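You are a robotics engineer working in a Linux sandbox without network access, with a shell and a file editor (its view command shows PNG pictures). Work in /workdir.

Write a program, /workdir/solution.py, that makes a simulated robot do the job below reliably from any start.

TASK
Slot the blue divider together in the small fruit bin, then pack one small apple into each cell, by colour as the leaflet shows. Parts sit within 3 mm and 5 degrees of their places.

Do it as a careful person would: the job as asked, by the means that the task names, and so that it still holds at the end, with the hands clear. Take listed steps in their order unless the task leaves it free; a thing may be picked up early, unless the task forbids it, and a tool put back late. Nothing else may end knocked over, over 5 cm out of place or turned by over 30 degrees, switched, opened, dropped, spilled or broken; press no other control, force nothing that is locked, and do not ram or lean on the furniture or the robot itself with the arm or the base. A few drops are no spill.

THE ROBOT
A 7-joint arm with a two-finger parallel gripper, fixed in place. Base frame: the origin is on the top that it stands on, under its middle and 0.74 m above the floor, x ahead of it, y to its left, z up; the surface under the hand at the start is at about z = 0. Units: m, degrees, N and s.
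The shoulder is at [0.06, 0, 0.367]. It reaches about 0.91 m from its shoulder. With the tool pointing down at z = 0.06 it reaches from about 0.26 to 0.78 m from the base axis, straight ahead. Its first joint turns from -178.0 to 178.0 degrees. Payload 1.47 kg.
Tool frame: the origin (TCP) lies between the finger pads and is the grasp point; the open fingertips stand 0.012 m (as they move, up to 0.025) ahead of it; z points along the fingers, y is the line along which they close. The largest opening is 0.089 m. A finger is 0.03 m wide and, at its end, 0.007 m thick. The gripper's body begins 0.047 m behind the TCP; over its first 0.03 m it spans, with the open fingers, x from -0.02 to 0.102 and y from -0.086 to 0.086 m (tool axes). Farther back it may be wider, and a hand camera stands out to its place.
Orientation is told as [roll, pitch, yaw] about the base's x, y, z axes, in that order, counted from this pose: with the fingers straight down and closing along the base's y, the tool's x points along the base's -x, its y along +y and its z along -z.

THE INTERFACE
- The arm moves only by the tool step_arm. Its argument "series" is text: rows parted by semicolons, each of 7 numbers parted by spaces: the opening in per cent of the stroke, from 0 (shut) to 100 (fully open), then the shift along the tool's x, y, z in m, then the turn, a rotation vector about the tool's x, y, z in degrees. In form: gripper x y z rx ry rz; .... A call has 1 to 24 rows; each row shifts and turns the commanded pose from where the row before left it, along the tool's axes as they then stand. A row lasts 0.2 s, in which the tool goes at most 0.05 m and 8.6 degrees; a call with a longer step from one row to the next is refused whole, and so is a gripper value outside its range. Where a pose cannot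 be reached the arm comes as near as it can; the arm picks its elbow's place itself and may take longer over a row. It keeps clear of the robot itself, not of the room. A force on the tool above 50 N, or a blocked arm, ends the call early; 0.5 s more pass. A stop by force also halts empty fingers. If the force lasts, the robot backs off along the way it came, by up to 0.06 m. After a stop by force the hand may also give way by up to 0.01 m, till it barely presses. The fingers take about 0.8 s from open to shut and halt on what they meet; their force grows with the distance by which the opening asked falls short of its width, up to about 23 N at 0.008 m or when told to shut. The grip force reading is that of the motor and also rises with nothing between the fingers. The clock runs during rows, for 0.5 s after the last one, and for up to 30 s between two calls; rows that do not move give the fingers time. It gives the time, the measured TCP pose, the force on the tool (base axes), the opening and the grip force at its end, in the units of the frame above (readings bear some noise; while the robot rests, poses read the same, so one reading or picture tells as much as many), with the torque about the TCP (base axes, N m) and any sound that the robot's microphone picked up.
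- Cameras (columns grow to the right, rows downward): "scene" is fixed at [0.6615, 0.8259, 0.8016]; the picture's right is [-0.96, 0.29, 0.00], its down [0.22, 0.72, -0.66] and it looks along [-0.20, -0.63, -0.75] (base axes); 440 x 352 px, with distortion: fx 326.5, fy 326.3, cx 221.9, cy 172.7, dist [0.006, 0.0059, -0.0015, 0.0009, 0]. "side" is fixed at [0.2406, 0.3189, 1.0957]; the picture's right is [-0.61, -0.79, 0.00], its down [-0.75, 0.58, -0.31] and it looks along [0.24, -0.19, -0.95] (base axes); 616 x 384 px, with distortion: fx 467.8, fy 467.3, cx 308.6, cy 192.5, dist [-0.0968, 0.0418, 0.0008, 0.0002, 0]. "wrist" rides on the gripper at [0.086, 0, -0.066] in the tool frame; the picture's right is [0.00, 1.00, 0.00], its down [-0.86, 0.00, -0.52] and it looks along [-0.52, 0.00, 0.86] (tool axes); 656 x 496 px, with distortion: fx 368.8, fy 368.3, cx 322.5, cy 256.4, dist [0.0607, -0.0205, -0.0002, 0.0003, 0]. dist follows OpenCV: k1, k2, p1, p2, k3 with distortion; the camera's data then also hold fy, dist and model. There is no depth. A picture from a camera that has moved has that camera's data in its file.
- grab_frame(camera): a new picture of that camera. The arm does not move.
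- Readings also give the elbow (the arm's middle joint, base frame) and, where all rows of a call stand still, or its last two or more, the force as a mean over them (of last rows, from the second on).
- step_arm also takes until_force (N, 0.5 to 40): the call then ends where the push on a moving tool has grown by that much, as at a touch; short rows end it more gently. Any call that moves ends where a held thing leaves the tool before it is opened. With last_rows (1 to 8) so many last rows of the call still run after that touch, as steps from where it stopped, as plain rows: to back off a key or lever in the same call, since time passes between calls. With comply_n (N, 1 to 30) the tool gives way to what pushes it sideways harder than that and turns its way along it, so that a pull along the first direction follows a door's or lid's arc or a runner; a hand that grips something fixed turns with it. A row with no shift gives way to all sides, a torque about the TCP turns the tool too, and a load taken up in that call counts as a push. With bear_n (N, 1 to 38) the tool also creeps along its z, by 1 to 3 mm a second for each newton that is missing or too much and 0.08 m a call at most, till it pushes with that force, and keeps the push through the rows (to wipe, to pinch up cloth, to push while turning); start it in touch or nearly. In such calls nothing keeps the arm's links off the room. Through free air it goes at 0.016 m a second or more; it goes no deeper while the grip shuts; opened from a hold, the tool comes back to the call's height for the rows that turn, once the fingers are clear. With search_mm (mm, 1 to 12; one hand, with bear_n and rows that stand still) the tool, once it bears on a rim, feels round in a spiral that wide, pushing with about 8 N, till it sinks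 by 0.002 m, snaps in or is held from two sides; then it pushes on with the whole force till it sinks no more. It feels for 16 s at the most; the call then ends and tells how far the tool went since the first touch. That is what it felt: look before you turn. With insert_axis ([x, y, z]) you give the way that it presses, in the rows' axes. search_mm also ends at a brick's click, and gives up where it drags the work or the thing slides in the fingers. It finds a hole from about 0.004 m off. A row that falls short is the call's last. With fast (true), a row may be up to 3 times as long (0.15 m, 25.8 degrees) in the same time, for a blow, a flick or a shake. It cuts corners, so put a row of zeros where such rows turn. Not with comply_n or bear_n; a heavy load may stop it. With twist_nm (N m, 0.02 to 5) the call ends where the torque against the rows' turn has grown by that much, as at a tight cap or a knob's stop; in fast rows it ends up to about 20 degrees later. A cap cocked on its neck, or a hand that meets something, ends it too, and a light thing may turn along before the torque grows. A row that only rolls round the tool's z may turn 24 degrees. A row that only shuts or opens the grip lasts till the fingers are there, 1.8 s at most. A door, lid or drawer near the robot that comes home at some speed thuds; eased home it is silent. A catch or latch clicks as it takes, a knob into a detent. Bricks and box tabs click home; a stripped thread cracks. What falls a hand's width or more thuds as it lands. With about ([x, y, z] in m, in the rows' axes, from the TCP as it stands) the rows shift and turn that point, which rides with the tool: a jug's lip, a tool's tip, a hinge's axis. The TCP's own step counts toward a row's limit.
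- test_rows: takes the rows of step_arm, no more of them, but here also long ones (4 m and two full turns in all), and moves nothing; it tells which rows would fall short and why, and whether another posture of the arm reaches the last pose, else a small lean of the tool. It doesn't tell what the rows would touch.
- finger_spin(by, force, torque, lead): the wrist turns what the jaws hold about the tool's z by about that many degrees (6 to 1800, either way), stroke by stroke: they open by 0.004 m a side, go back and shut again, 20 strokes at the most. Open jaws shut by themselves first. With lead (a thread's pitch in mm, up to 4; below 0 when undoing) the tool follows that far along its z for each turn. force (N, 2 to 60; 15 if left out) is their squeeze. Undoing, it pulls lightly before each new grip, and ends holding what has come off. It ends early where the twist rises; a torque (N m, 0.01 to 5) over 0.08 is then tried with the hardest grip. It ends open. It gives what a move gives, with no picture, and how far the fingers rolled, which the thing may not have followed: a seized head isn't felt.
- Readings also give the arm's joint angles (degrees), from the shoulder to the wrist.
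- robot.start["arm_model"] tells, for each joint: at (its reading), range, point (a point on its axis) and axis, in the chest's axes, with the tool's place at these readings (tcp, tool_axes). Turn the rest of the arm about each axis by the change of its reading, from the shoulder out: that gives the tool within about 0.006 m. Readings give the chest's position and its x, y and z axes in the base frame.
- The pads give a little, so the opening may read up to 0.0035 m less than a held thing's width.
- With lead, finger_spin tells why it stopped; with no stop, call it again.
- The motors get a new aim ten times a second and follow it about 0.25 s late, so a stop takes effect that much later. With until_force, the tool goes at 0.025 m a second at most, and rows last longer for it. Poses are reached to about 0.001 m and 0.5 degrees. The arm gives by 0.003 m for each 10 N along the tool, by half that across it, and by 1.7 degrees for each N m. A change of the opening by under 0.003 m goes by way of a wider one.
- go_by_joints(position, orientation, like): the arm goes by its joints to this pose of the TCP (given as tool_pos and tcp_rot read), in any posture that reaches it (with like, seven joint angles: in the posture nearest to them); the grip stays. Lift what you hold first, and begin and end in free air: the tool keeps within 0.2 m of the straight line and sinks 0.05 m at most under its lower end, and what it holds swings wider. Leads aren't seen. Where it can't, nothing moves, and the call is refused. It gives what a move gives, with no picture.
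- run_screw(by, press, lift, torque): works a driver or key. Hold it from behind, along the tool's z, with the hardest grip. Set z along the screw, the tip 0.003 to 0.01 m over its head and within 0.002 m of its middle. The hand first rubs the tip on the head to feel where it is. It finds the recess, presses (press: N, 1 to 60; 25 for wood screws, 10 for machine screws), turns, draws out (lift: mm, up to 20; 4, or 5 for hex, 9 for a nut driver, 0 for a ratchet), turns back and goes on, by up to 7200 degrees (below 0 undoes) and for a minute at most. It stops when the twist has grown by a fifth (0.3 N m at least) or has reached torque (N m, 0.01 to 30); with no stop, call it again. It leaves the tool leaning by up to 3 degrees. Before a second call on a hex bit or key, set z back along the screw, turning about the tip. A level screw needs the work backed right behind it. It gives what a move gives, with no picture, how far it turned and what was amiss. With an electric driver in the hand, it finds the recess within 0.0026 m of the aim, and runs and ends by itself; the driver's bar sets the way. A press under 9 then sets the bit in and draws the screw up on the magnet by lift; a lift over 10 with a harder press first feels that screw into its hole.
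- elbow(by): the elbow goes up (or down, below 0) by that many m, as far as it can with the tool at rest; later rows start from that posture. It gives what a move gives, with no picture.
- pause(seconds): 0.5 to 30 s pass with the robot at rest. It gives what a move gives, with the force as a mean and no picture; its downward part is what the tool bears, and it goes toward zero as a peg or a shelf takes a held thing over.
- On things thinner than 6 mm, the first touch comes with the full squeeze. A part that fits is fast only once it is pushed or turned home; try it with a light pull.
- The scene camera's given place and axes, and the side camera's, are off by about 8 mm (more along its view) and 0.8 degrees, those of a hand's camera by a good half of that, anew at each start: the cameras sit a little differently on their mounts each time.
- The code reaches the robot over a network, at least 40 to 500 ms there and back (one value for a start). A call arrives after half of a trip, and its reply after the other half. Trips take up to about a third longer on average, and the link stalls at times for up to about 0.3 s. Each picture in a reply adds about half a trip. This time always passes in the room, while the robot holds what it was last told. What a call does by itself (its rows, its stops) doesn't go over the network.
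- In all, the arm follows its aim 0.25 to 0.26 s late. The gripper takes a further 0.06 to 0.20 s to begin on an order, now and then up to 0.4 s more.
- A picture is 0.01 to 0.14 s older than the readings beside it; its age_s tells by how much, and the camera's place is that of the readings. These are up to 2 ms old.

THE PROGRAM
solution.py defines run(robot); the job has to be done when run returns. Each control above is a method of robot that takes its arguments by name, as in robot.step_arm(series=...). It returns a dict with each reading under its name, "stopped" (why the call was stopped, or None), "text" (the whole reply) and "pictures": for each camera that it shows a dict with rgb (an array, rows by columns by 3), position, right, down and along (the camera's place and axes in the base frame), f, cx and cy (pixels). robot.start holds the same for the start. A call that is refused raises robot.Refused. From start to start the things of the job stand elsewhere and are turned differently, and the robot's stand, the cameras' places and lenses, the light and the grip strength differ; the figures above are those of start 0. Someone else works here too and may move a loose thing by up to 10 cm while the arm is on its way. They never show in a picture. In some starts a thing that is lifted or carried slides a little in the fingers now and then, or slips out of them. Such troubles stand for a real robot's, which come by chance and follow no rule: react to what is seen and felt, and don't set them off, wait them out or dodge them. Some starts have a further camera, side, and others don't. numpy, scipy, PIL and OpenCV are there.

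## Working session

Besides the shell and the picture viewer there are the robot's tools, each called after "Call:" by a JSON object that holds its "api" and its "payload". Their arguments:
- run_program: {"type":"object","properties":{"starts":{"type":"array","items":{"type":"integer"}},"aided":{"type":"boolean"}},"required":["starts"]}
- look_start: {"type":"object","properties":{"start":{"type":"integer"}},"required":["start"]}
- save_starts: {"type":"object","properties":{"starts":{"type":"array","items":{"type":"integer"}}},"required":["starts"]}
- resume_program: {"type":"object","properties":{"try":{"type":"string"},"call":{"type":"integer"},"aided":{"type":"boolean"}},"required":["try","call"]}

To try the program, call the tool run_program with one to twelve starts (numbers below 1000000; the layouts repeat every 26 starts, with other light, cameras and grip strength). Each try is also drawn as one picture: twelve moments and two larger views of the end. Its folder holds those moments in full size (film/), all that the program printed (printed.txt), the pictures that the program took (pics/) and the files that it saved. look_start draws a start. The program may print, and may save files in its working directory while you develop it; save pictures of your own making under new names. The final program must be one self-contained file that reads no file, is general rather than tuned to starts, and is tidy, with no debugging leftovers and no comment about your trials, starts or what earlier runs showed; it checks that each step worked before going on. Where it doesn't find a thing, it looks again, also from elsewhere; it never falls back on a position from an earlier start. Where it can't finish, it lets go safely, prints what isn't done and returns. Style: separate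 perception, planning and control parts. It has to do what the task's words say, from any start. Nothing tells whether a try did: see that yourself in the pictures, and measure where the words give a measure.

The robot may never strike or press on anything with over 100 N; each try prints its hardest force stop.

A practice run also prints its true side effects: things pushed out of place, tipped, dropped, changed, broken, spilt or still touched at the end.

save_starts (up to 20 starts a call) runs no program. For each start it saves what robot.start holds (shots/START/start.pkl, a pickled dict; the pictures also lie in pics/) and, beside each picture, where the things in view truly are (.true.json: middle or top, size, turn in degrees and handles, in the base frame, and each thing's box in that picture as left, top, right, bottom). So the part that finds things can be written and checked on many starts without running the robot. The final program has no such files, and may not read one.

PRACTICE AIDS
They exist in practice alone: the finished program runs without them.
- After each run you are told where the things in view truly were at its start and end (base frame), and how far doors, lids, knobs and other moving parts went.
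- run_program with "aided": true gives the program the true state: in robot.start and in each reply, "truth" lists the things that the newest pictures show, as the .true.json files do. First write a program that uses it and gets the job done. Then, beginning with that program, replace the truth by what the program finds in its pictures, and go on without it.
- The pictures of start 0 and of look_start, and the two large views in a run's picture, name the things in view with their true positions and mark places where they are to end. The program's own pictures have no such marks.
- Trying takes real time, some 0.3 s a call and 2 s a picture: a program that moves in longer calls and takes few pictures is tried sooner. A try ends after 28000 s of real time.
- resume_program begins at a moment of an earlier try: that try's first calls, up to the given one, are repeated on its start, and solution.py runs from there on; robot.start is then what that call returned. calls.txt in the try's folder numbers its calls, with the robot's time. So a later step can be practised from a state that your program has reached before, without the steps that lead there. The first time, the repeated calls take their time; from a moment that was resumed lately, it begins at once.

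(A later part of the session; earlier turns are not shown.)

View /tmp/m.png

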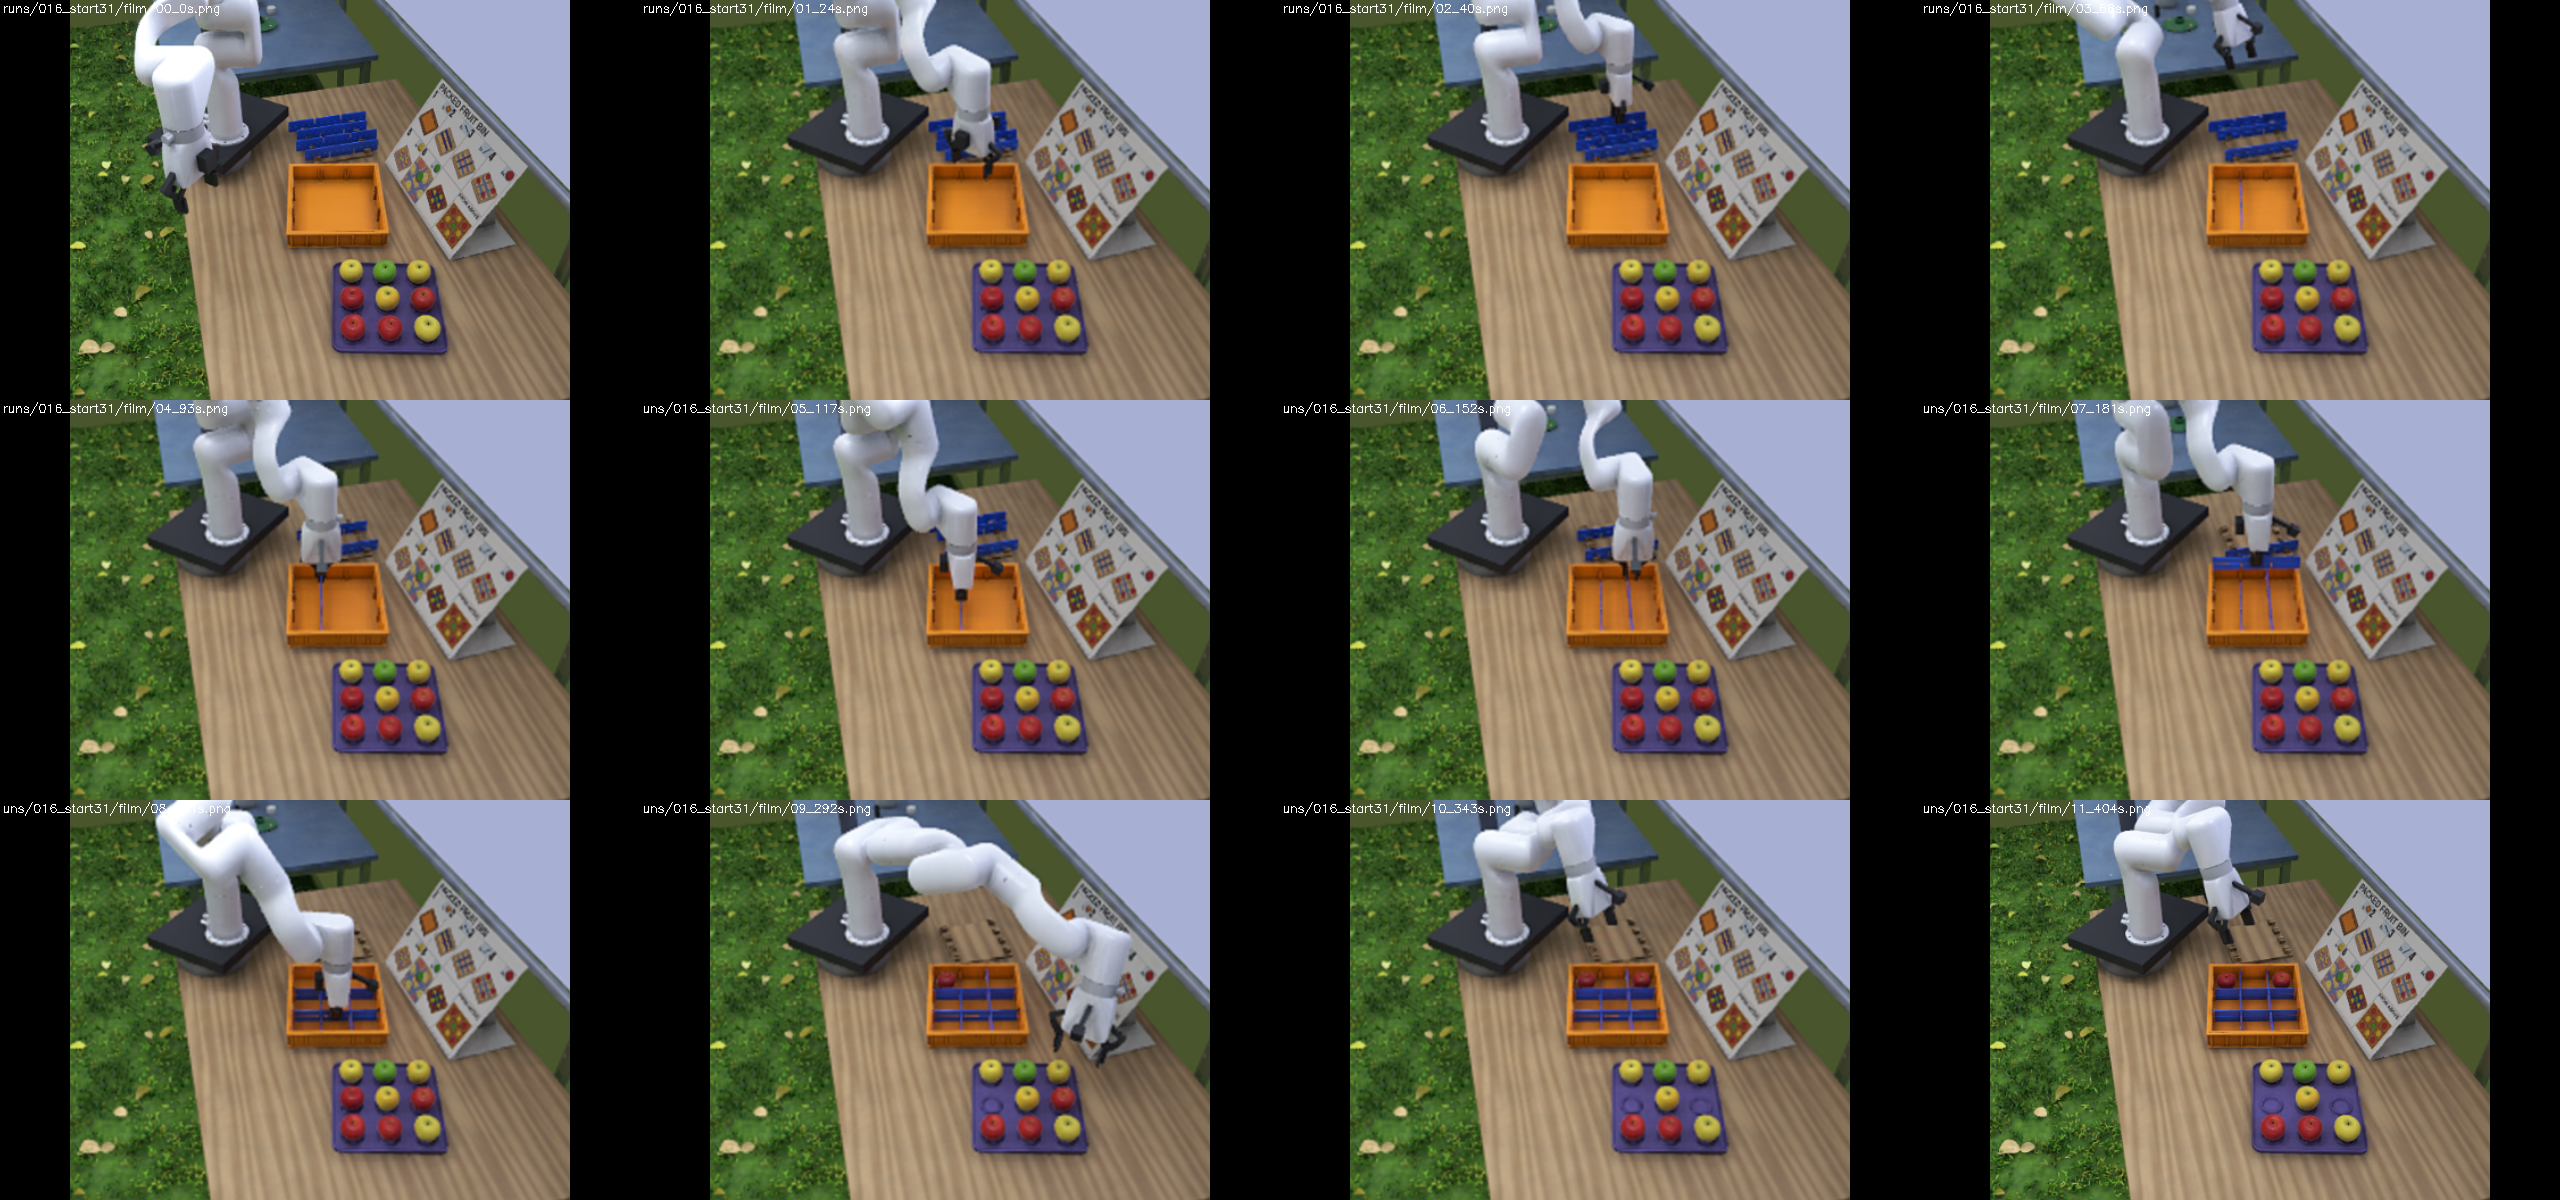

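```bash
cd /workdir && wc -l src/*.py && cat src/00_head.py src/10_see.py
```

```text
  160 src/00_head.py
  510 src/10_see.py
  396 src/20_plan.py
   94 src/30_move.py
  461 src/40_job.py
   50 src/90_dev.py
 1671 total
"""Slot the divider together in the fruit bin and pack the apples as the leaflet shows.

The parts of this file: shapes of the things, perception, planning, control, the job.
Units are metres, degrees and newtons; places are in the base frame unless told otherwise.
"""
import functools
import itertools
from collections import namedtuple

import cv2
import numpy as np
from scipy.ndimage import map_coordinates
from scipy.optimize import least_squares, minimize
from scipy.spatial.transform import Rotation

# ======================================================================================
# Shapes of the things
# ======================================================================================

# The bin's frame: origin under its middle, x along its long sides.
BIN_OUTER = np.array([0.1438, 0.1288])    # half sizes of the rim
BIN_INNER = np.array([0.1322, 0.1172])
BIN_RIM = 0.055
BIN_FLOOR = 0.005
GROOVES = np.array([0.044, 0.039])        # their distances from the middle
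CELL_PITCH = np.array([0.0884, 0.0784])

# A strip's frame: origin in its middle, x along it, z up.
STRIP_LENGTH = {"long": 0.262, "short": 0.232}
STRIP_HEIGHT = 0.040
STRIP_THICKNESS = 0.003
STRIP_CHAMFER = (0.003, 0.005)
RACK_FLOOR = 0.010

APPLE_RADIUS = 0.027
APPLE_MIDDLE = 0.0255                     # height of an apple's middle over what it rests on
APPLE_BULGE = 0.0045                      # it is widest this far above its middle
TRAY_FLOOR = 0.004
APPLE_COLOURS = ("red", "yellow", "green")

# The leaflet's frame: origin in the middle of its foot, x to the reader's right, y away from
# the reader. Places on its sheet are (to the right, up the sheet).
LEAFLET_WIDTH, LEAFLET_SHEET, LEAFLET_DEPTH, LEAFLET_LEAN = 0.420, 0.308, 0.199, 30.7
SKETCHES = [(x, 0.196) for x in (-0.1505, -0.05, 0.05, 0.1505)] + [(-0.1505, 0.065), (0.05, 0.077)]
SKETCH_SIDES = np.array([[0.032, -0.0112], [0.0135, 0.025]])     # half sides of a sketched bin
CLOSE_UP, CLOSE_UP_HALF = np.array([-0.05, 0.0645]), np.array([0.049, 0.049])
PLAN, PLAN_HALF = np.array([0.151, 0.071]), np.array([0.045, 0.040])   # the picture "from above"
STEP_ICONS = ((0.187, 0.2635), (-0.115, 0.132), (-0.0145, 0.132))      # the apple steps' parts

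LOW_THINGS = 0.060                        # all but the leaflet and the robot end below this

SIDES = np.array([-1, 1])
UP = np.array([0.0, 0.0, 1.0])
TOOL_DOWN = np.diag([-1.0, 1.0, -1.0])


class Setback(Exception):
    """A step did not work out; it may be tried again after a new look."""


class OutOfReach(Setback):
    """No pose or route was found that the arm reaches and that keeps it clear of things."""


class Unfinished(Exception):
    """A step that the job depends on could not be done."""


class Pose(namedtuple("Pose", "p R")):
    """A frame: its origin, and its axes as columns."""

    def apply(self, points):
        return np.asarray(points, float) @ self.R.T + self.p

    def local(self, points):
        return (np.asarray(points, float) - self.p) @ self.R

    def __matmul__(self, other):
        return Pose(self.apply(other.p), self.R @ other.R)

    def inverse(self):
        return Pose(-self.p @ self.R, self.R.T)

    def shifted(self, by):
        return Pose(self.p + by, self.R)

    def at_height(self, z):
        return self.shifted((z - self.p[2]) * UP)

    @property
    def heading(self):
        return np.degrees(np.arctan2(self.R[1, 0], self.R[0, 0]))


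def turn_by(vector):
    return cv2.Rodrigues(np.radians(np.asarray(vector, float)))[0]


def turn(axis, degrees):
    return turn_by(degrees * np.eye(3)["xyz".index(axis)])


def turn_between(a, b):
    """The rotation vector, in a's axes, that takes the axes a to b."""
    return Rotation.from_matrix(a.T @ b).as_rotvec(degrees=True)


def upright(x, y, z, heading):
    return Pose(np.array([x, y, z], float), turn("z", heading))


def unit(v):
    return v / np.linalg.norm(v, axis=-1, keepdims=True)


def wrap(degrees):
    return (degrees + 180.0) % 360.0 - 180.0


def level_distance(a, b):
    return float(np.linalg.norm((a - b)[:2]))


def turned_like(pose, other):
    """The pose, or the same turned half round, whichever heads more like the other."""
    return pose @ upright(0, 0, 0, 180 * (abs(wrap(pose.heading - other.heading)) > 90))


def grid(*axes):
    return np.array(list(itertools.product(*axes)), float)


def bin_corners():
    rim = grid(BIN_OUTER[0] * SIDES, BIN_OUTER[1] * SIDES, [BIN_RIM])
    return np.vstack([rim, rim * [0.98, 0.98, 0.0]])


def strip_corners(kind):
    x, z, (dx, dz) = STRIP_LENGTH[kind] / 2, STRIP_HEIGHT / 2, STRIP_CHAMFER
    faces = [-STRIP_THICKNESS / 2, STRIP_THICKNESS / 2]
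    return np.vstack([grid([-x, x], faces, [dz - z, z - dz]), grid([dx - x, x - dx], faces, [-z, z])])


def on_sheet(places):
    """Places on the leaflet's sheet as points in the leaflet's frame."""
    lean = np.radians(LEAFLET_LEAN)
    return np.asarray(places, float) @ np.array([[1, 0, 0], [0, np.sin(lean), np.cos(lean)]])


Slot = namedtuple("Slot", "kind pose")    # where a strip belongs, in the bin's frame
SLOTS = ([Slot("long", upright(0, y, BIN_FLOOR + STRIP_HEIGHT / 2, 0)) for y in GROOVES[1] * SIDES]
         + [Slot("short", upright(x, 0, BIN_FLOOR + STRIP_HEIGHT / 2, 90)) for x in GROOVES[0] * SIDES])
CELLS = list(itertools.product((-1, 0, 1), repeat=2))


def cell_middle(cell):
    """Where the middle of a cell's apple belongs, in the bin's frame."""
    return np.append(CELL_PITCH * cell, BIN_FLOOR + APPLE_MIDDLE)


# ======================================================================================
# Perception
# ======================================================================================

Strip = namedtuple("Strip", "kind pose")
Apple = namedtuple("Apple", "colour middle outline")   # outline: level offsets from the middle


def colour_mask(rgb, colour):
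    r, g, b = np.moveaxis(np.asarray(rgb, np.float32) + 1.0, -1, 0)
    if colour == "orange":
        return (g > 0.40 * r) & (g < 0.77 * r + 25 * (r > 250)) & (b < 0.62 * g) & (b < 0.45 * r) & (r > 60)
    if colour == "red":
        return (g < 0.52 * r) & (b > 0.62 * g) & (b < 0.6 * r) & (r > 45)
    if colour == "yellow":
        return (g > 0.75 * r + 22 * (r > 250)) & (g < 1.12 * r) & (b < 0.57 * g) & (r > 75)
    if colour == "green":
        return (g > 1.12 * r) & (b < 0.6 * g) & (g > 55)
    if colour == "blue":
        return (b > 1.9 * r) & (b > 1.45 * g) & (b > 40)
    if colour == "purple":
        return (b > 1.35 * g) & (r > 1.03 * g) & (b > 1.1 * r) & (b < 1.9 * r)
    raise ValueError(colour)


class View:
    """A picture with its camera. A mount is the camera's error: a shift and a turn in its axes."""

    def __init__(self, picture, mount=None):
        self.rgb = np.asarray(picture["rgb"], np.float32)
        self.smooth = cv2.GaussianBlur(self.rgb, (0, 0), 0.8)
        self.size = np.array(self.rgb.shape[1::-1])
        self.focal = np.array([picture["f"], picture.get("fy", picture["f"])], float)
        self.centre = np.array([picture["cx"], picture["cy"]], float)
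        self.distortion = np.array(picture.get("dist", np.zeros(5)), float)
        axes = np.column_stack([picture["right"], picture["down"], picture["along"]])
        self.told = Pose(np.array(picture["position"], float), Rotation.from_matrix(axes).as_matrix())
        self.set_mount(np.zeros(6) if mount is None else mount)
        self._masks = {}

    def set_mount(self, mount):
        self.camera = self.told @ Pose(mount[:3], turn_by(mount[3:]))

    def mask(self, colour):
        if colour not in self._masks:
            self._masks[colour] = colour_mask(self.smooth, colour)
        return self._masks[colour]

    def project(self, points):
        seen = self.camera.local(points)
        x, y = np.moveaxis(np.clip(seen[..., :2] / np.maximum(seen[..., 2:], 1e-4), -1.5, 1.5), -1, 0)
        k1, k2, p1, p2, k3 = self.distortion
        rr = x * x + y * y
        gain = 1 + rr * (k1 + rr * (k2 + rr * k3))
        bent = [x * gain + 2 * p1 * x * y + p2 * (rr + 2 * x * x),
                y * gain + 2 * p2 * x * y + p1 * (rr + 2 * y * y)]
        return np.stack(bent, -1) * self.focal + self.centre

    def rays(self, pixels):
        flat = (np.asarray(pixels, float).reshape(-1, 1, 2) - self.centre) / self.focal
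        straight = cv2.undistortPoints(flat, np.eye(3), self.distortion)[:, 0]
        return unit(np.column_stack([straight, np.ones(len(straight))])) @ self.camera.R.T

    def on_level(self, pixels, z):
        """Where the pixels' rays meet the height z; far away for rays that never do."""
        rays = self.rays(pixels)
        return self.camera.p + rays * ((z - self.camera.p[2]) / np.minimum(rays[:, 2:], -1e-3))

    def inside(self, pixels, margin=0):
        return ((pixels >= margin) & (pixels <= self.size - 1 - margin)).all(-1)

    def pixels_per_metre(self, point):
        return self.focal[0] / max(self.camera.local(point)[2], 1e-3)

    def share(self, colour, points):
        """The share of the points in view that show the colour; None if most are out of view."""
        pixels = self.project(points)
        seen = self.inside(pixels)
        return float(sample(self.mask(colour), pixels[seen]).mean()) if seen.mean() > 0.5 else None


def sample(image, pixels):
    return map_coordinates(np.asarray(image, np.float32), [pixels[..., 1], pixels[..., 0]],
                           order=1, mode="nearest")


def blobs(mask, least_area):
    """The pixels of each connected patch of the mask, largest first."""
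    _, labels, stats, _ = cv2.connectedComponentsWithStats(mask.astype(np.uint8))
    areas = stats[1:, cv2.CC_STAT_AREA]
    return [np.argwhere(labels == i + 1)[:, ::-1].astype(float)
            for i in np.argsort(-areas) if areas[i] >= least_area]


def find_edges(view, channel, pixels, normals, reach, least_step):
    """Where the channel falls most steeply along each normal, and whether that is a clear edge."""
    offsets = np.arange(-reach - 1, reach + 1.01, 0.25)
    lines = pixels[:, None] + offsets[None, :, None] * normals[:, None]
    profile = sample(channel, lines)
    fall = profile[:, :-8] - profile[:, 8:]
    best = fall.argmax(1)
    rows = np.arange(len(best))
    near = np.abs(np.arange(fall.shape[1]) - best[:, None]) <= 6
    weight = np.maximum(fall - 0.6 * fall[rows, best][:, None], 0) * near + 1e-9
    offset = (weight * offsets[4:-4]).sum(1) / weight.sum(1)
    clear = (view.inside(lines, 1).all(1) & (fall[rows, best] > least_step)
             & (best > 0) & (best < fall.shape[1] - 1))
    return pixels + offset[:, None] * normals, clear


class Outline:
    """The convex outline of a patch of pixels, to be compared with that of a convex shape."""

    DIRECTIONS = np.column_stack([np.cos(np.arange(72) * np.pi / 36), np.sin(np.arange(72) * np.pi / 36)])

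    def __init__(self, view, pixels, grow=0.5):
        self.view = view
        extent = pixels @ self.DIRECTIONS.T
        self.known = view.inside(pixels[extent.argmax(0)], 2)
        self.extent = extent.max(0) + grow

    def errors(self, corners):
        """By how many pixels the shape reaches past the patch, in each direction."""
        over = (self.view.project(corners) @ self.DIRECTIONS.T).max(0) - self.extent
        return np.where(self.known, over, np.minimum(over, 0))


# ---- the bin -------------------------------------------------------------------------

def spot_bin(view):
    """The bin's rough pose from its orange outline, or None."""
    mask = cv2.morphologyEx(view.mask("orange").astype(np.uint8), cv2.MORPH_OPEN, np.ones((3, 3)))
    divider = view.mask("blue") | view.mask("red") | view.mask("yellow") | view.mask("green")
    filled = cv2.morphologyEx(mask, cv2.MORPH_CLOSE, np.ones((15, 15))).astype(bool)
    best = None
    for pixels in blobs(mask.astype(bool) | (filled & divider), 600)[:2]:
        outline = Outline(view, pixels)
        middle = view.on_level(pixels.mean(0), BIN_RIM)[0]
        scale = view.pixels_per_metre(middle)
        for heading in range(0, 180, 30):
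            fit = least_squares(
                lambda v: outline.errors(upright(v[0], v[1], 0, v[2]).apply(bin_corners())) / scale,
                [middle[0], middle[1], heading], loss="cauchy", f_scale=0.004, x_scale=[0.01, 0.01, 5])
            if np.median(np.abs(fit.fun)) < 0.012 and (best is None or fit.cost < best.cost):
                best = fit
    return None if best is None else upright(best.x[0], best.x[1], 0, best.x[2])


def align_on_bin(view, bin_pose):
    """The mount of a fixed camera that puts the bin, whose pose is known, where the view shows it."""
    seen = spot_bin(view)
    if seen is None:
        return np.zeros(6)
    pixels = view.project(turned_like(seen, bin_pose).apply(bin_corners()))

    def errors(mount):
        view.set_mount(mount)
        off = view.project(bin_pose.apply(bin_corners())) - pixels
        return np.append(off.ravel() / 2, mount / ([0.01] * 3 + [0.8] * 3))

    return least_squares(errors, np.zeros(6), x_scale=[0.01] * 3 + [0.8] * 3).x


def rim_edges(view, pose, reach):
    """The rim's edges that face the camera cleanly, found near where the pose puts them.

    Gives the points in the bin's frame, the axis that each one's edge fixes, the pixels found,
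    the edges' normals in the picture, and how many points were looked for.
    """
    eye = pose.local(view.camera.p)
    r, g, b = np.moveaxis(view.rgb, -1, 0)
    kinds = [(BIN_OUTER, BIN_RIM - 0.0003, r - b, 0.0, 25), (BIN_INNER, BIN_RIM + 0.0003, -g, 0.03, 15)]
    found, sought, lit = [], 0, view.smooth[..., 0] > 70
    for (half, z, channel, inset, step), axis, side in itertools.product(kinds[:2 if reach <= 4 else 1], (0, 1), (-1, 1)):
        if side * eye[axis] > half[axis] - inset:
            continue
        points = np.full((40, 3), z)
        points[:, axis] = side * half[axis]
        points[:, 1 - axis] = np.linspace(-0.9, 0.9, 40) * half[1 - axis]
        pixels = view.project(pose.apply(points))
        along = unit(view.project(pose.apply(points + 0.001 * np.eye(3)[1 - axis])) - pixels + 1e-9)
        outward = view.project(pose.apply(points + 0.001 * side * np.eye(3)[axis])) - pixels
        normals = unit(outward - (outward * along).sum(1, keepdims=True) * along + 1e-9)
        edges, clear = find_edges(view, channel, pixels, normals, reach, step)
        clear &= sample(view.mask("orange"), edges - 2.5 * normals) > 0.5
        sought += (view.inside(pixels, 8) & (sample(lit, pixels) > 0.5)).sum()
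        found.append((points[clear], np.full(clear.sum(), axis), edges[clear], normals[clear]))
    return [np.concatenate(part) for part in zip(*found)] + [sought]


def rim_errors(view, pose, edges):
    points, _, pixels, normals, _ = edges
    return ((view.project(pose.apply(points)) - pixels) * normals).sum(1)
< truncated lines 362-373 >
...sum() >= max(12, 0.3 * edges[4])


def fit_bin(view, guess):
    """The bin's exact pose from a guess that is a few millimetres off at most, or None."""
    v = np.array([guess.p[0], guess.p[1], guess.heading])

    def pose_of(v):
        return upright(v[0], v[1], guess.p[2], v[2])

    for reach in (12, 6, 3, 3):
        edges = rim_edges(view, pose_of(v), reach)
        start = v
        v = least_squares(lambda v: np.append(rim_errors(view, pose_of(v), edges), (v - start) / [0.01, 0.01, 4]),
                          v, loss="cauchy", f_scale=reach / 6, x_scale=[0.001, 0.001, 0.4]).x
    return pose_of(v) if rim_is_matched(view, pose_of(v), edges) else None


def calibrate_on_bin(views, guess):
    """The bin's pose and the hand camera's mount from several views of the bin, or None."""
    v = np.array([guess.p[0], guess.p[1], 0.0, guess.heading, 0, 0, 0, 0, 0, 0])
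    spread = np.array([1, 1, 0.0002, 100] + [0.005] * 3 + [0.6] * 3)
    prior = v.copy()

    def mounted(v):
        for view in views:
            view.set_mount(v[4:])
        return upright(*v[:4])

    def errors(v):
        pose = mounted(v)
        return np.concatenate([rim_errors(view, pose, e) for view, e in zip(views, edges)] + [(v - prior) / spread])

    for reach in (24, 14, 8, 3, 3):
        pose = mounted(v)
        edges = [rim_edges(view, pose, reach) for view in views]
        v = least_squares(errors, v, loss="cauchy", f_scale=reach / 6,
                          x_scale=[0.001] * 3 + [0.3] + [0.001] * 3 + [0.2] * 3).x
    pose = mounted(v)
    if all(rim_is_matched(view, pose, e) for view, e in zip(views, edges)):
        return pose, v[4:]
    return None


# ---- the leaflet ---------------------------------------------------------------------

def saturation(rgb):
    return 1 - (rgb.min(-1) + 8) / (rgb.max(-1) + 8)


def sheet_samples():
    """Points of the leaflet that are printed in colour, and points close by them that are blank."""
    square = np.array([place for place in grid(*[[-1, -0.5, 0, 0.5, 1]] * 2) if np.abs(place).max() == 1])
    pictures = ([(middle, SKETCH_SIDES) for middle in SKETCHES]
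                + [(CLOSE_UP, np.diag(CLOSE_UP_HALF)), (PLAN, np.diag(PLAN_HALF))])
    printed = np.vstack([middle + size * square @ sides for middle, sides in pictures for size in (0.45, 0.88)])
    near = np.vstack([middle + 1.14 * square @ sides for middle, sides in pictures])
    margins = np.vstack([grid([-0.204, 0.204], np.linspace(0.02, 0.29, 10)),
                         grid(np.linspace(-0.19, 0.19, 14), [0.146, 0.243]), grid(np.linspace(0.08, 0.19, 5), [0.29])])
    return on_sheet(printed), on_sheet(np.vstack([near, margins]))


class LeafletMatch:
    """How much places (x, y, heading) look like the leaflet: colour in its pictures, paper between."""

    def __init__(self, view):
        self.view = view
        colourful = np.clip((saturation(view.smooth) - 0.18) / 0.2, 0, 1)
        paper = (1 - colourful) * (view.smooth.max(-1) > 70)
        self.parts = list(zip(sheet_samples(), (colourful, paper)))

    def scores(self, places, every=1):
        c, s = np.cos(np.radians(places[:, 2:])), np.sin(np.radians(places[:, 2:]))
        score = 1.0
        for points, image in self.parts:
            x, y, z = points[::every].T
            world = np.stack([places[:, :1] + c * x - s * y, places[:, 1:2] + s * x + c * y, z + 0 * c], -1)
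            pixels = self.view.project(world)
            score = score * np.where(self.view.inside(pixels), sample(image, pixels), 0.4).mean(1)
        return score


def spot_leaflet(view, around, reach):
    """The leaflet's pose within reach of a point, facing the robot's side, or None."""
    match = LeafletMatch(view)
    steps = np.arange(-reach, reach + 0.001, 0.025)
    places = grid(around[0] + steps, around[1] + steps, np.arange(-180, 180, 10))
    facing = wrap(places[:, 2] + 90 - np.degrees(np.arctan2(places[:, 1], places[:, 0])))
    places = places[(np.abs(facing) < 70) & (np.hypot(places[:, 0], places[:, 1]) > 0.3)]
    if len(places) == 0:
        return None
    scores = np.concatenate([match.scores(part, 5) for part in np.array_split(places, 1 + len(places) // 1000)])
    scale = np.array([0.01, 0.01, 3.0])
    fits = [minimize(lambda v: -match.scores((v * scale)[None])[0], place / scale, method="Nelder-Mead",
                     options={"initial_simplex": place / scale + np.vstack([np.zeros(3), np.eye(3)]), "xatol": 0.02})
            for place in places[np.argsort(-scores)[:8]]]
    best = min(fits, key=lambda fit: fit.fun)
    x, y, heading = best.x * scale
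    return upright(x, y, 0, heading) if -best.fun > 0.36 else None


def sheet_colour(view, leaflet, place, radius):
    """The apple colour that is printed at a place on the leaflet, or None."""
    points = leaflet.apply(on_sheet(place + radius * grid(*[np.linspace(-0.7, 0.7, 5)] * 2)))
    shares = {colour: view.share(colour, points) or 0.0 for colour in APPLE_COLOURS}
    colour = max(shares, key=shares.get)
    return colour if shares[colour] > 0.5 else None


def read_leaflet(view, leaflet):
    """The colour for each (column, row) of the picture "from above" and the colours' order; or None."""
    pitch = CELL_PITCH * PLAN_HALF / BIN_OUTER
    plan = {cell: sheet_colour(view, leaflet, PLAN + pitch * cell, 0.005) for cell in CELLS}
    if None in plan.values():
        return None
    icons = [sheet_colour(view, leaflet, np.array(place), 0.007) for place in STEP_ICONS]
    return plan, list(dict.fromkeys([colour for colour in icons if colour] + list(APPLE_COLOURS)))


def behind_leaflet(view, leaflet, point):
    """Whether the leaflet's sheet is what the view shows in the point's direction."""
    right, up = on_sheet(np.eye(2))
    axes = np.array([right, up, np.cross(right, up)])
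    eye, end = leaflet.local([view.camera.p, point]) @ axes.T
    if eye[2] * end[2] >= 0:
        return False
    x, y, _ = eye + (end - eye) * eye[2] / (eye[2] - end[2])
    return abs(x) < LEAFLET_WIDTH / 2 and 0 < y < LEAFLET_SHEET


# ---- the strips ----------------------------------------------------------------------

def spot_colour(view, colour, z, keep):
    """The middle of the largest gathering of a colour at the height z among the points kept."""
    pixels = np.argwhere(view.mask(colour))[:, ::-1]
    pixels = pixels[::max(1, len(pixels) // 1500)]
    if len(pixels) < 20:
        return None
    points = view.on_level(pixels, z)
    points = points[keep(points)]
    if len(points) < 20:
        return None
    near = np.linalg.norm(points[:, None] - points[None], axis=-1) < 0.16
    return points[near[near.sum(1).argmax()]].mean(0)


def blue_outline(view, pixels):
    """A blue patch's outline, its border found to a part of a pixel."""
    patch = np.zeros(view.rgb.shape[:2], np.uint8)
    patch[pixels[:, 1].astype(int), pixels[:, 0].astype(int)] = 1
    border = np.vstack(cv2.findContours(patch, cv2.RETR_EXTERNAL, cv2.CHAIN_APPROX_NONE)[0])[:, 0].astype(float)
    soft = cv2.GaussianBlur(patch.astype(np.float32), (0, 0), 1.5)
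    normals = -unit(np.column_stack([sample(np.gradient(soft, axis=a), border) for a in (1, 0)]) + 1e-9)
    edges, clear = find_edges(view, view.rgb[..., 2] - view.rgb[..., 0], border, normals, 2.5, 20)
    return Outline(view, np.where(clear[:, None], edges, border), grow=0.0)


def find_standing_strips(view, floor):
    """The strips that stand apart on their edges at the height floor."""
    strips = []
    for pixels in blobs(view.mask("blue"), 300):
        points = view.on_level(pixels[::3], floor + 0.75 * STRIP_HEIGHT)
        along = np.linalg.svd(points - points.mean(0), full_matrices=False)[2][0]
        if not 0.17 < np.ptp(points @ along) < 0.33 or not view.inside(pixels, 2).all():
            continue
        outline = blue_outline(view, pixels)
        middle = points.mean(0)
        scale = view.pixels_per_metre(middle)

        def pose_of(v):
            return (upright(v[0], v[1], floor, v[2]) @ Pose(np.zeros(3), turn("x", v[3]))
                    @ upright(0, 0, STRIP_HEIGHT / 2, 0))

        def errors(v, kind):
            return np.append(outline.errors(pose_of(v).apply(strip_corners(kind))) / scale, v[3] * 3e-5)

        heading = np.degrees(np.arctan2(along[1], along[0]))
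        fits = [(least_squares(errors, [middle[0], middle[1], heading, lean], args=(kind,), loss="soft_l1",
                               f_scale=0.0005, x_scale=[0.001, 0.001, 0.5, 2]), kind)
                for kind in STRIP_LENGTH for lean in (-6, 6)]
        fit, kind = min(fits, key=lambda pair: pair[0].cost)
        if np.abs(fit.fun).max() < 0.003 and abs(fit.x[3]) < 25:
            strips.append(Strip(kind, pose_of(fit.x)))
    return strips


def strip_is_there(view, strip):
    """Whether a close view shows the strip's top edge where it is thought to be."""
    side = np.sign(strip.pose.local(view.camera.p)[0])
    shares = [view.share("blue", strip.pose.apply(grid(side * np.linspace(0, 0.075, 30), [y], [STRIP_HEIGHT / 2]))) or 0.0
              for y in (0, -0.005, 0.005)]
    return shares[0] > 0.8 and min(shares[1:]) < 0.3


def slot_is_filled(view, bin_pose, slot):
    """Whether a strip's top edge shows, blue against the orange, all along the slot."""
    half = STRIP_LENGTH[slot.kind] / 2 - 0.006
    along = np.concatenate([np.linspace(a, b, 20) for a, b in ((-half, -0.06), (-0.03, 0.03), (0.06, half))])
    pixels = view.project((bin_pose @ slot.pose).apply(grid(along, np.linspace(-0.002, 0.002, 5), [STRIP_HEIGHT / 2])))
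    blue = (sample(view.rgb[..., 2] - view.rgb[..., 0], pixels) > 0).reshape(3, 20, 5).any(-1)
    return blue.mean(1).min() > 0.7


# ---- the apples ----------------------------------------------------------------------

def chroma(rgb):
    logs = np.log(rgb + 12.0)
    return np.stack([logs[..., 0] - logs[..., 1], logs[..., 1] - logs[..., 2]], -1)


def cone(axis, half_angle, count=72):
    """Rays round an axis, and for each the way outward."""
    first = unit(np.cross(axis, [0.3, 0.9, 0.1]))
    angles = np.linspace(0, 2 * np.pi, count, endpoint=False)[:, None]
    outward = np.cos(angles) * first + np.sin(angles) * np.cross(axis, first)
    return np.cos(half_angle) * axis + np.sin(half_angle) * outward, outward


def fit_ball(view, colour, middle):
    """The cone of rays that grazes an apple near middle: axis, half angle and rays; or None."""
    eye = view.camera.p
    axis = unit(middle - eye)
    half_angle = np.arcsin(min(APPLE_RADIUS / np.linalg.norm(middle - eye), 0.9))
    core = view.project(eye + np.vstack([cone(axis, half_angle * f, 24)[0] for f in (0.4, 0.6, 0.75)]))
    core = core[view.inside(core) & (sample(view.mask(colour), core) > 0.5)]
    if len(core) < 20:
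        return None
    tones = chroma(view.smooth)
    own = np.median([sample(tones[..., k], core) for k in (0, 1)], axis=1)
    likeness = -np.minimum(np.linalg.norm((tones - own) * [1.5, 1.0], axis=-1), 0.7)
    for share in (0.35, 0.15, 0.1):
        rays, outward = cone(axis, half_angle)
        pixels = view.project(eye + rays)
        normals = unit(view.project(eye + rays + 0.002 * outward) - pixels + 1e-9)
        reach = max(2.0, round(share * half_angle * view.focal[0]))
        edges, clear = find_edges(view, likeness, pixels, normals, reach, 0.05)
        clear &= sample(view.mask(colour), edges - normals * max(2.0, 0.04 * half_angle * view.focal[0])) > 0.5
        if clear.sum() < 24:
            return None
        rays = view.rays(edges[clear])
        fit = least_squares(lambda v: np.arccos(np.clip(rays @ unit(axis + v[:2] @ outward[[0, 18]]), -1, 1)) - v[2],
                            [0, 0, half_angle], loss="cauchy", f_scale=0.05 * half_angle)
        axis, half_angle = unit(axis + fit.x[:2] @ outward[[0, 18]]), fit.x[2]
    rays = rays[np.abs(fit.fun) < 0.12 * half_angle]
    return (axis, half_angle, rays) if len(rays) >= 24 else None


def measure_apple(view, colour, guess):
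    """The apple of that colour near the guess, taken to be at the guess's height; or None."""
    ball = fit_ball(view, colour, guess + APPLE_BULGE * UP)
    if ball is None:
        return None
    axis, half_angle, rays = ball
    distance = (guess[2] + APPLE_BULGE - view.camera.p[2]) / min(axis[2], -1e-3)
    if not 0.8 < distance * np.sin(half_angle) / APPLE_RADIUS < 1.25:
        return None
    middle = view.camera.p + distance * axis - APPLE_BULGE * UP
    grazed = view.camera.p + rays * distance * np.cos(half_angle)
    return Apple(colour, middle, (grazed - middle)[:, :2])


def apple_is_there(view, apple):
    seen = measure_apple(view, apple.colour, apple.middle)
    note("  there?", seen and (seen.middle - apple.middle) * 1000)
    return seen is not None and level_distance(seen.middle, apple.middle) < 0.007


def find_apples(view, z):
    """Round patches of an apple's colour and size, taken to have their middles at the height z."""
    apples = []
    for colour in APPLE_COLOURS:
        mask = view.mask(colour).astype(np.uint8)
        solid = np.zeros_like(mask)
        contours, family = cv2.findContours(mask, cv2.RETR_CCOMP, cv2.CHAIN_APPROX_SIMPLE)
        for contour, (_, _, _, parent) in zip(contours, family[0] if contours else []):
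            if parent >= 0 and cv2.contourArea(contour) < 0.15 * cv2.contourArea(contours[parent]):
                cv2.drawContours(solid, [contour], -1, 1, -1)
        depth = cv2.distanceTransform(np.pad(mask | solid, 1), cv2.DIST_L2, 5)[1:-1, 1:-1]
        peaks = np.argwhere((depth >= 3) & (depth >= cv2.dilate(depth, np.ones((7, 7)))))
        taken = []
        for row, column in sorted(peaks.tolist(), key=lambda peak: -depth[peak[0], peak[1]]):
            guess = view.on_level([column, row], z + APPLE_BULGE)[0] - APPLE_BULGE * UP
            radius = APPLE_RADIUS * view.pixels_per_metre(guess)
            if (np.hypot(*guess[:2]) > 1.1 or not 0.55 < depth[row, column] / radius < 1.3
                    or any(np.linalg.norm(guess - other) < 1.4 * APPLE_RADIUS for other in taken)):
                continue
            apple = measure_apple(view, colour, guess)
            if apple is not None and stands_out(view, apple):
                taken.append(apple.middle)
                apples.append(apple)
    return apples


def stands_out(view, apple):
    """Whether the apple's disc is of its colour and lies on the table, the tray or the bin."""
    eye = view.camera.p
    axis, angle = unit(apple.middle + APPLE_BULGE * UP - eye), APPLE_RADIUS / np.linalg.norm(apple.middle - eye)
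    disc = eye + np.vstack([cone(axis, angle * f, 24)[0] for f in (0.45, 0.75)])
    ring = view.project(eye + cone(axis, angle * 1.35, 36)[0])
    ring = ring[view.inside(ring)]
    if (view.share(apple.colour, disc) or 0.0) < 0.7 or len(ring) < 12:
        return False
    r, g, _ = np.moveaxis(view.smooth, -1, 0)
    return sample(view.mask(apple.colour), ring).mean() < 0.45 and sample(g > 0.97 * r, ring).mean() < 0.6
```

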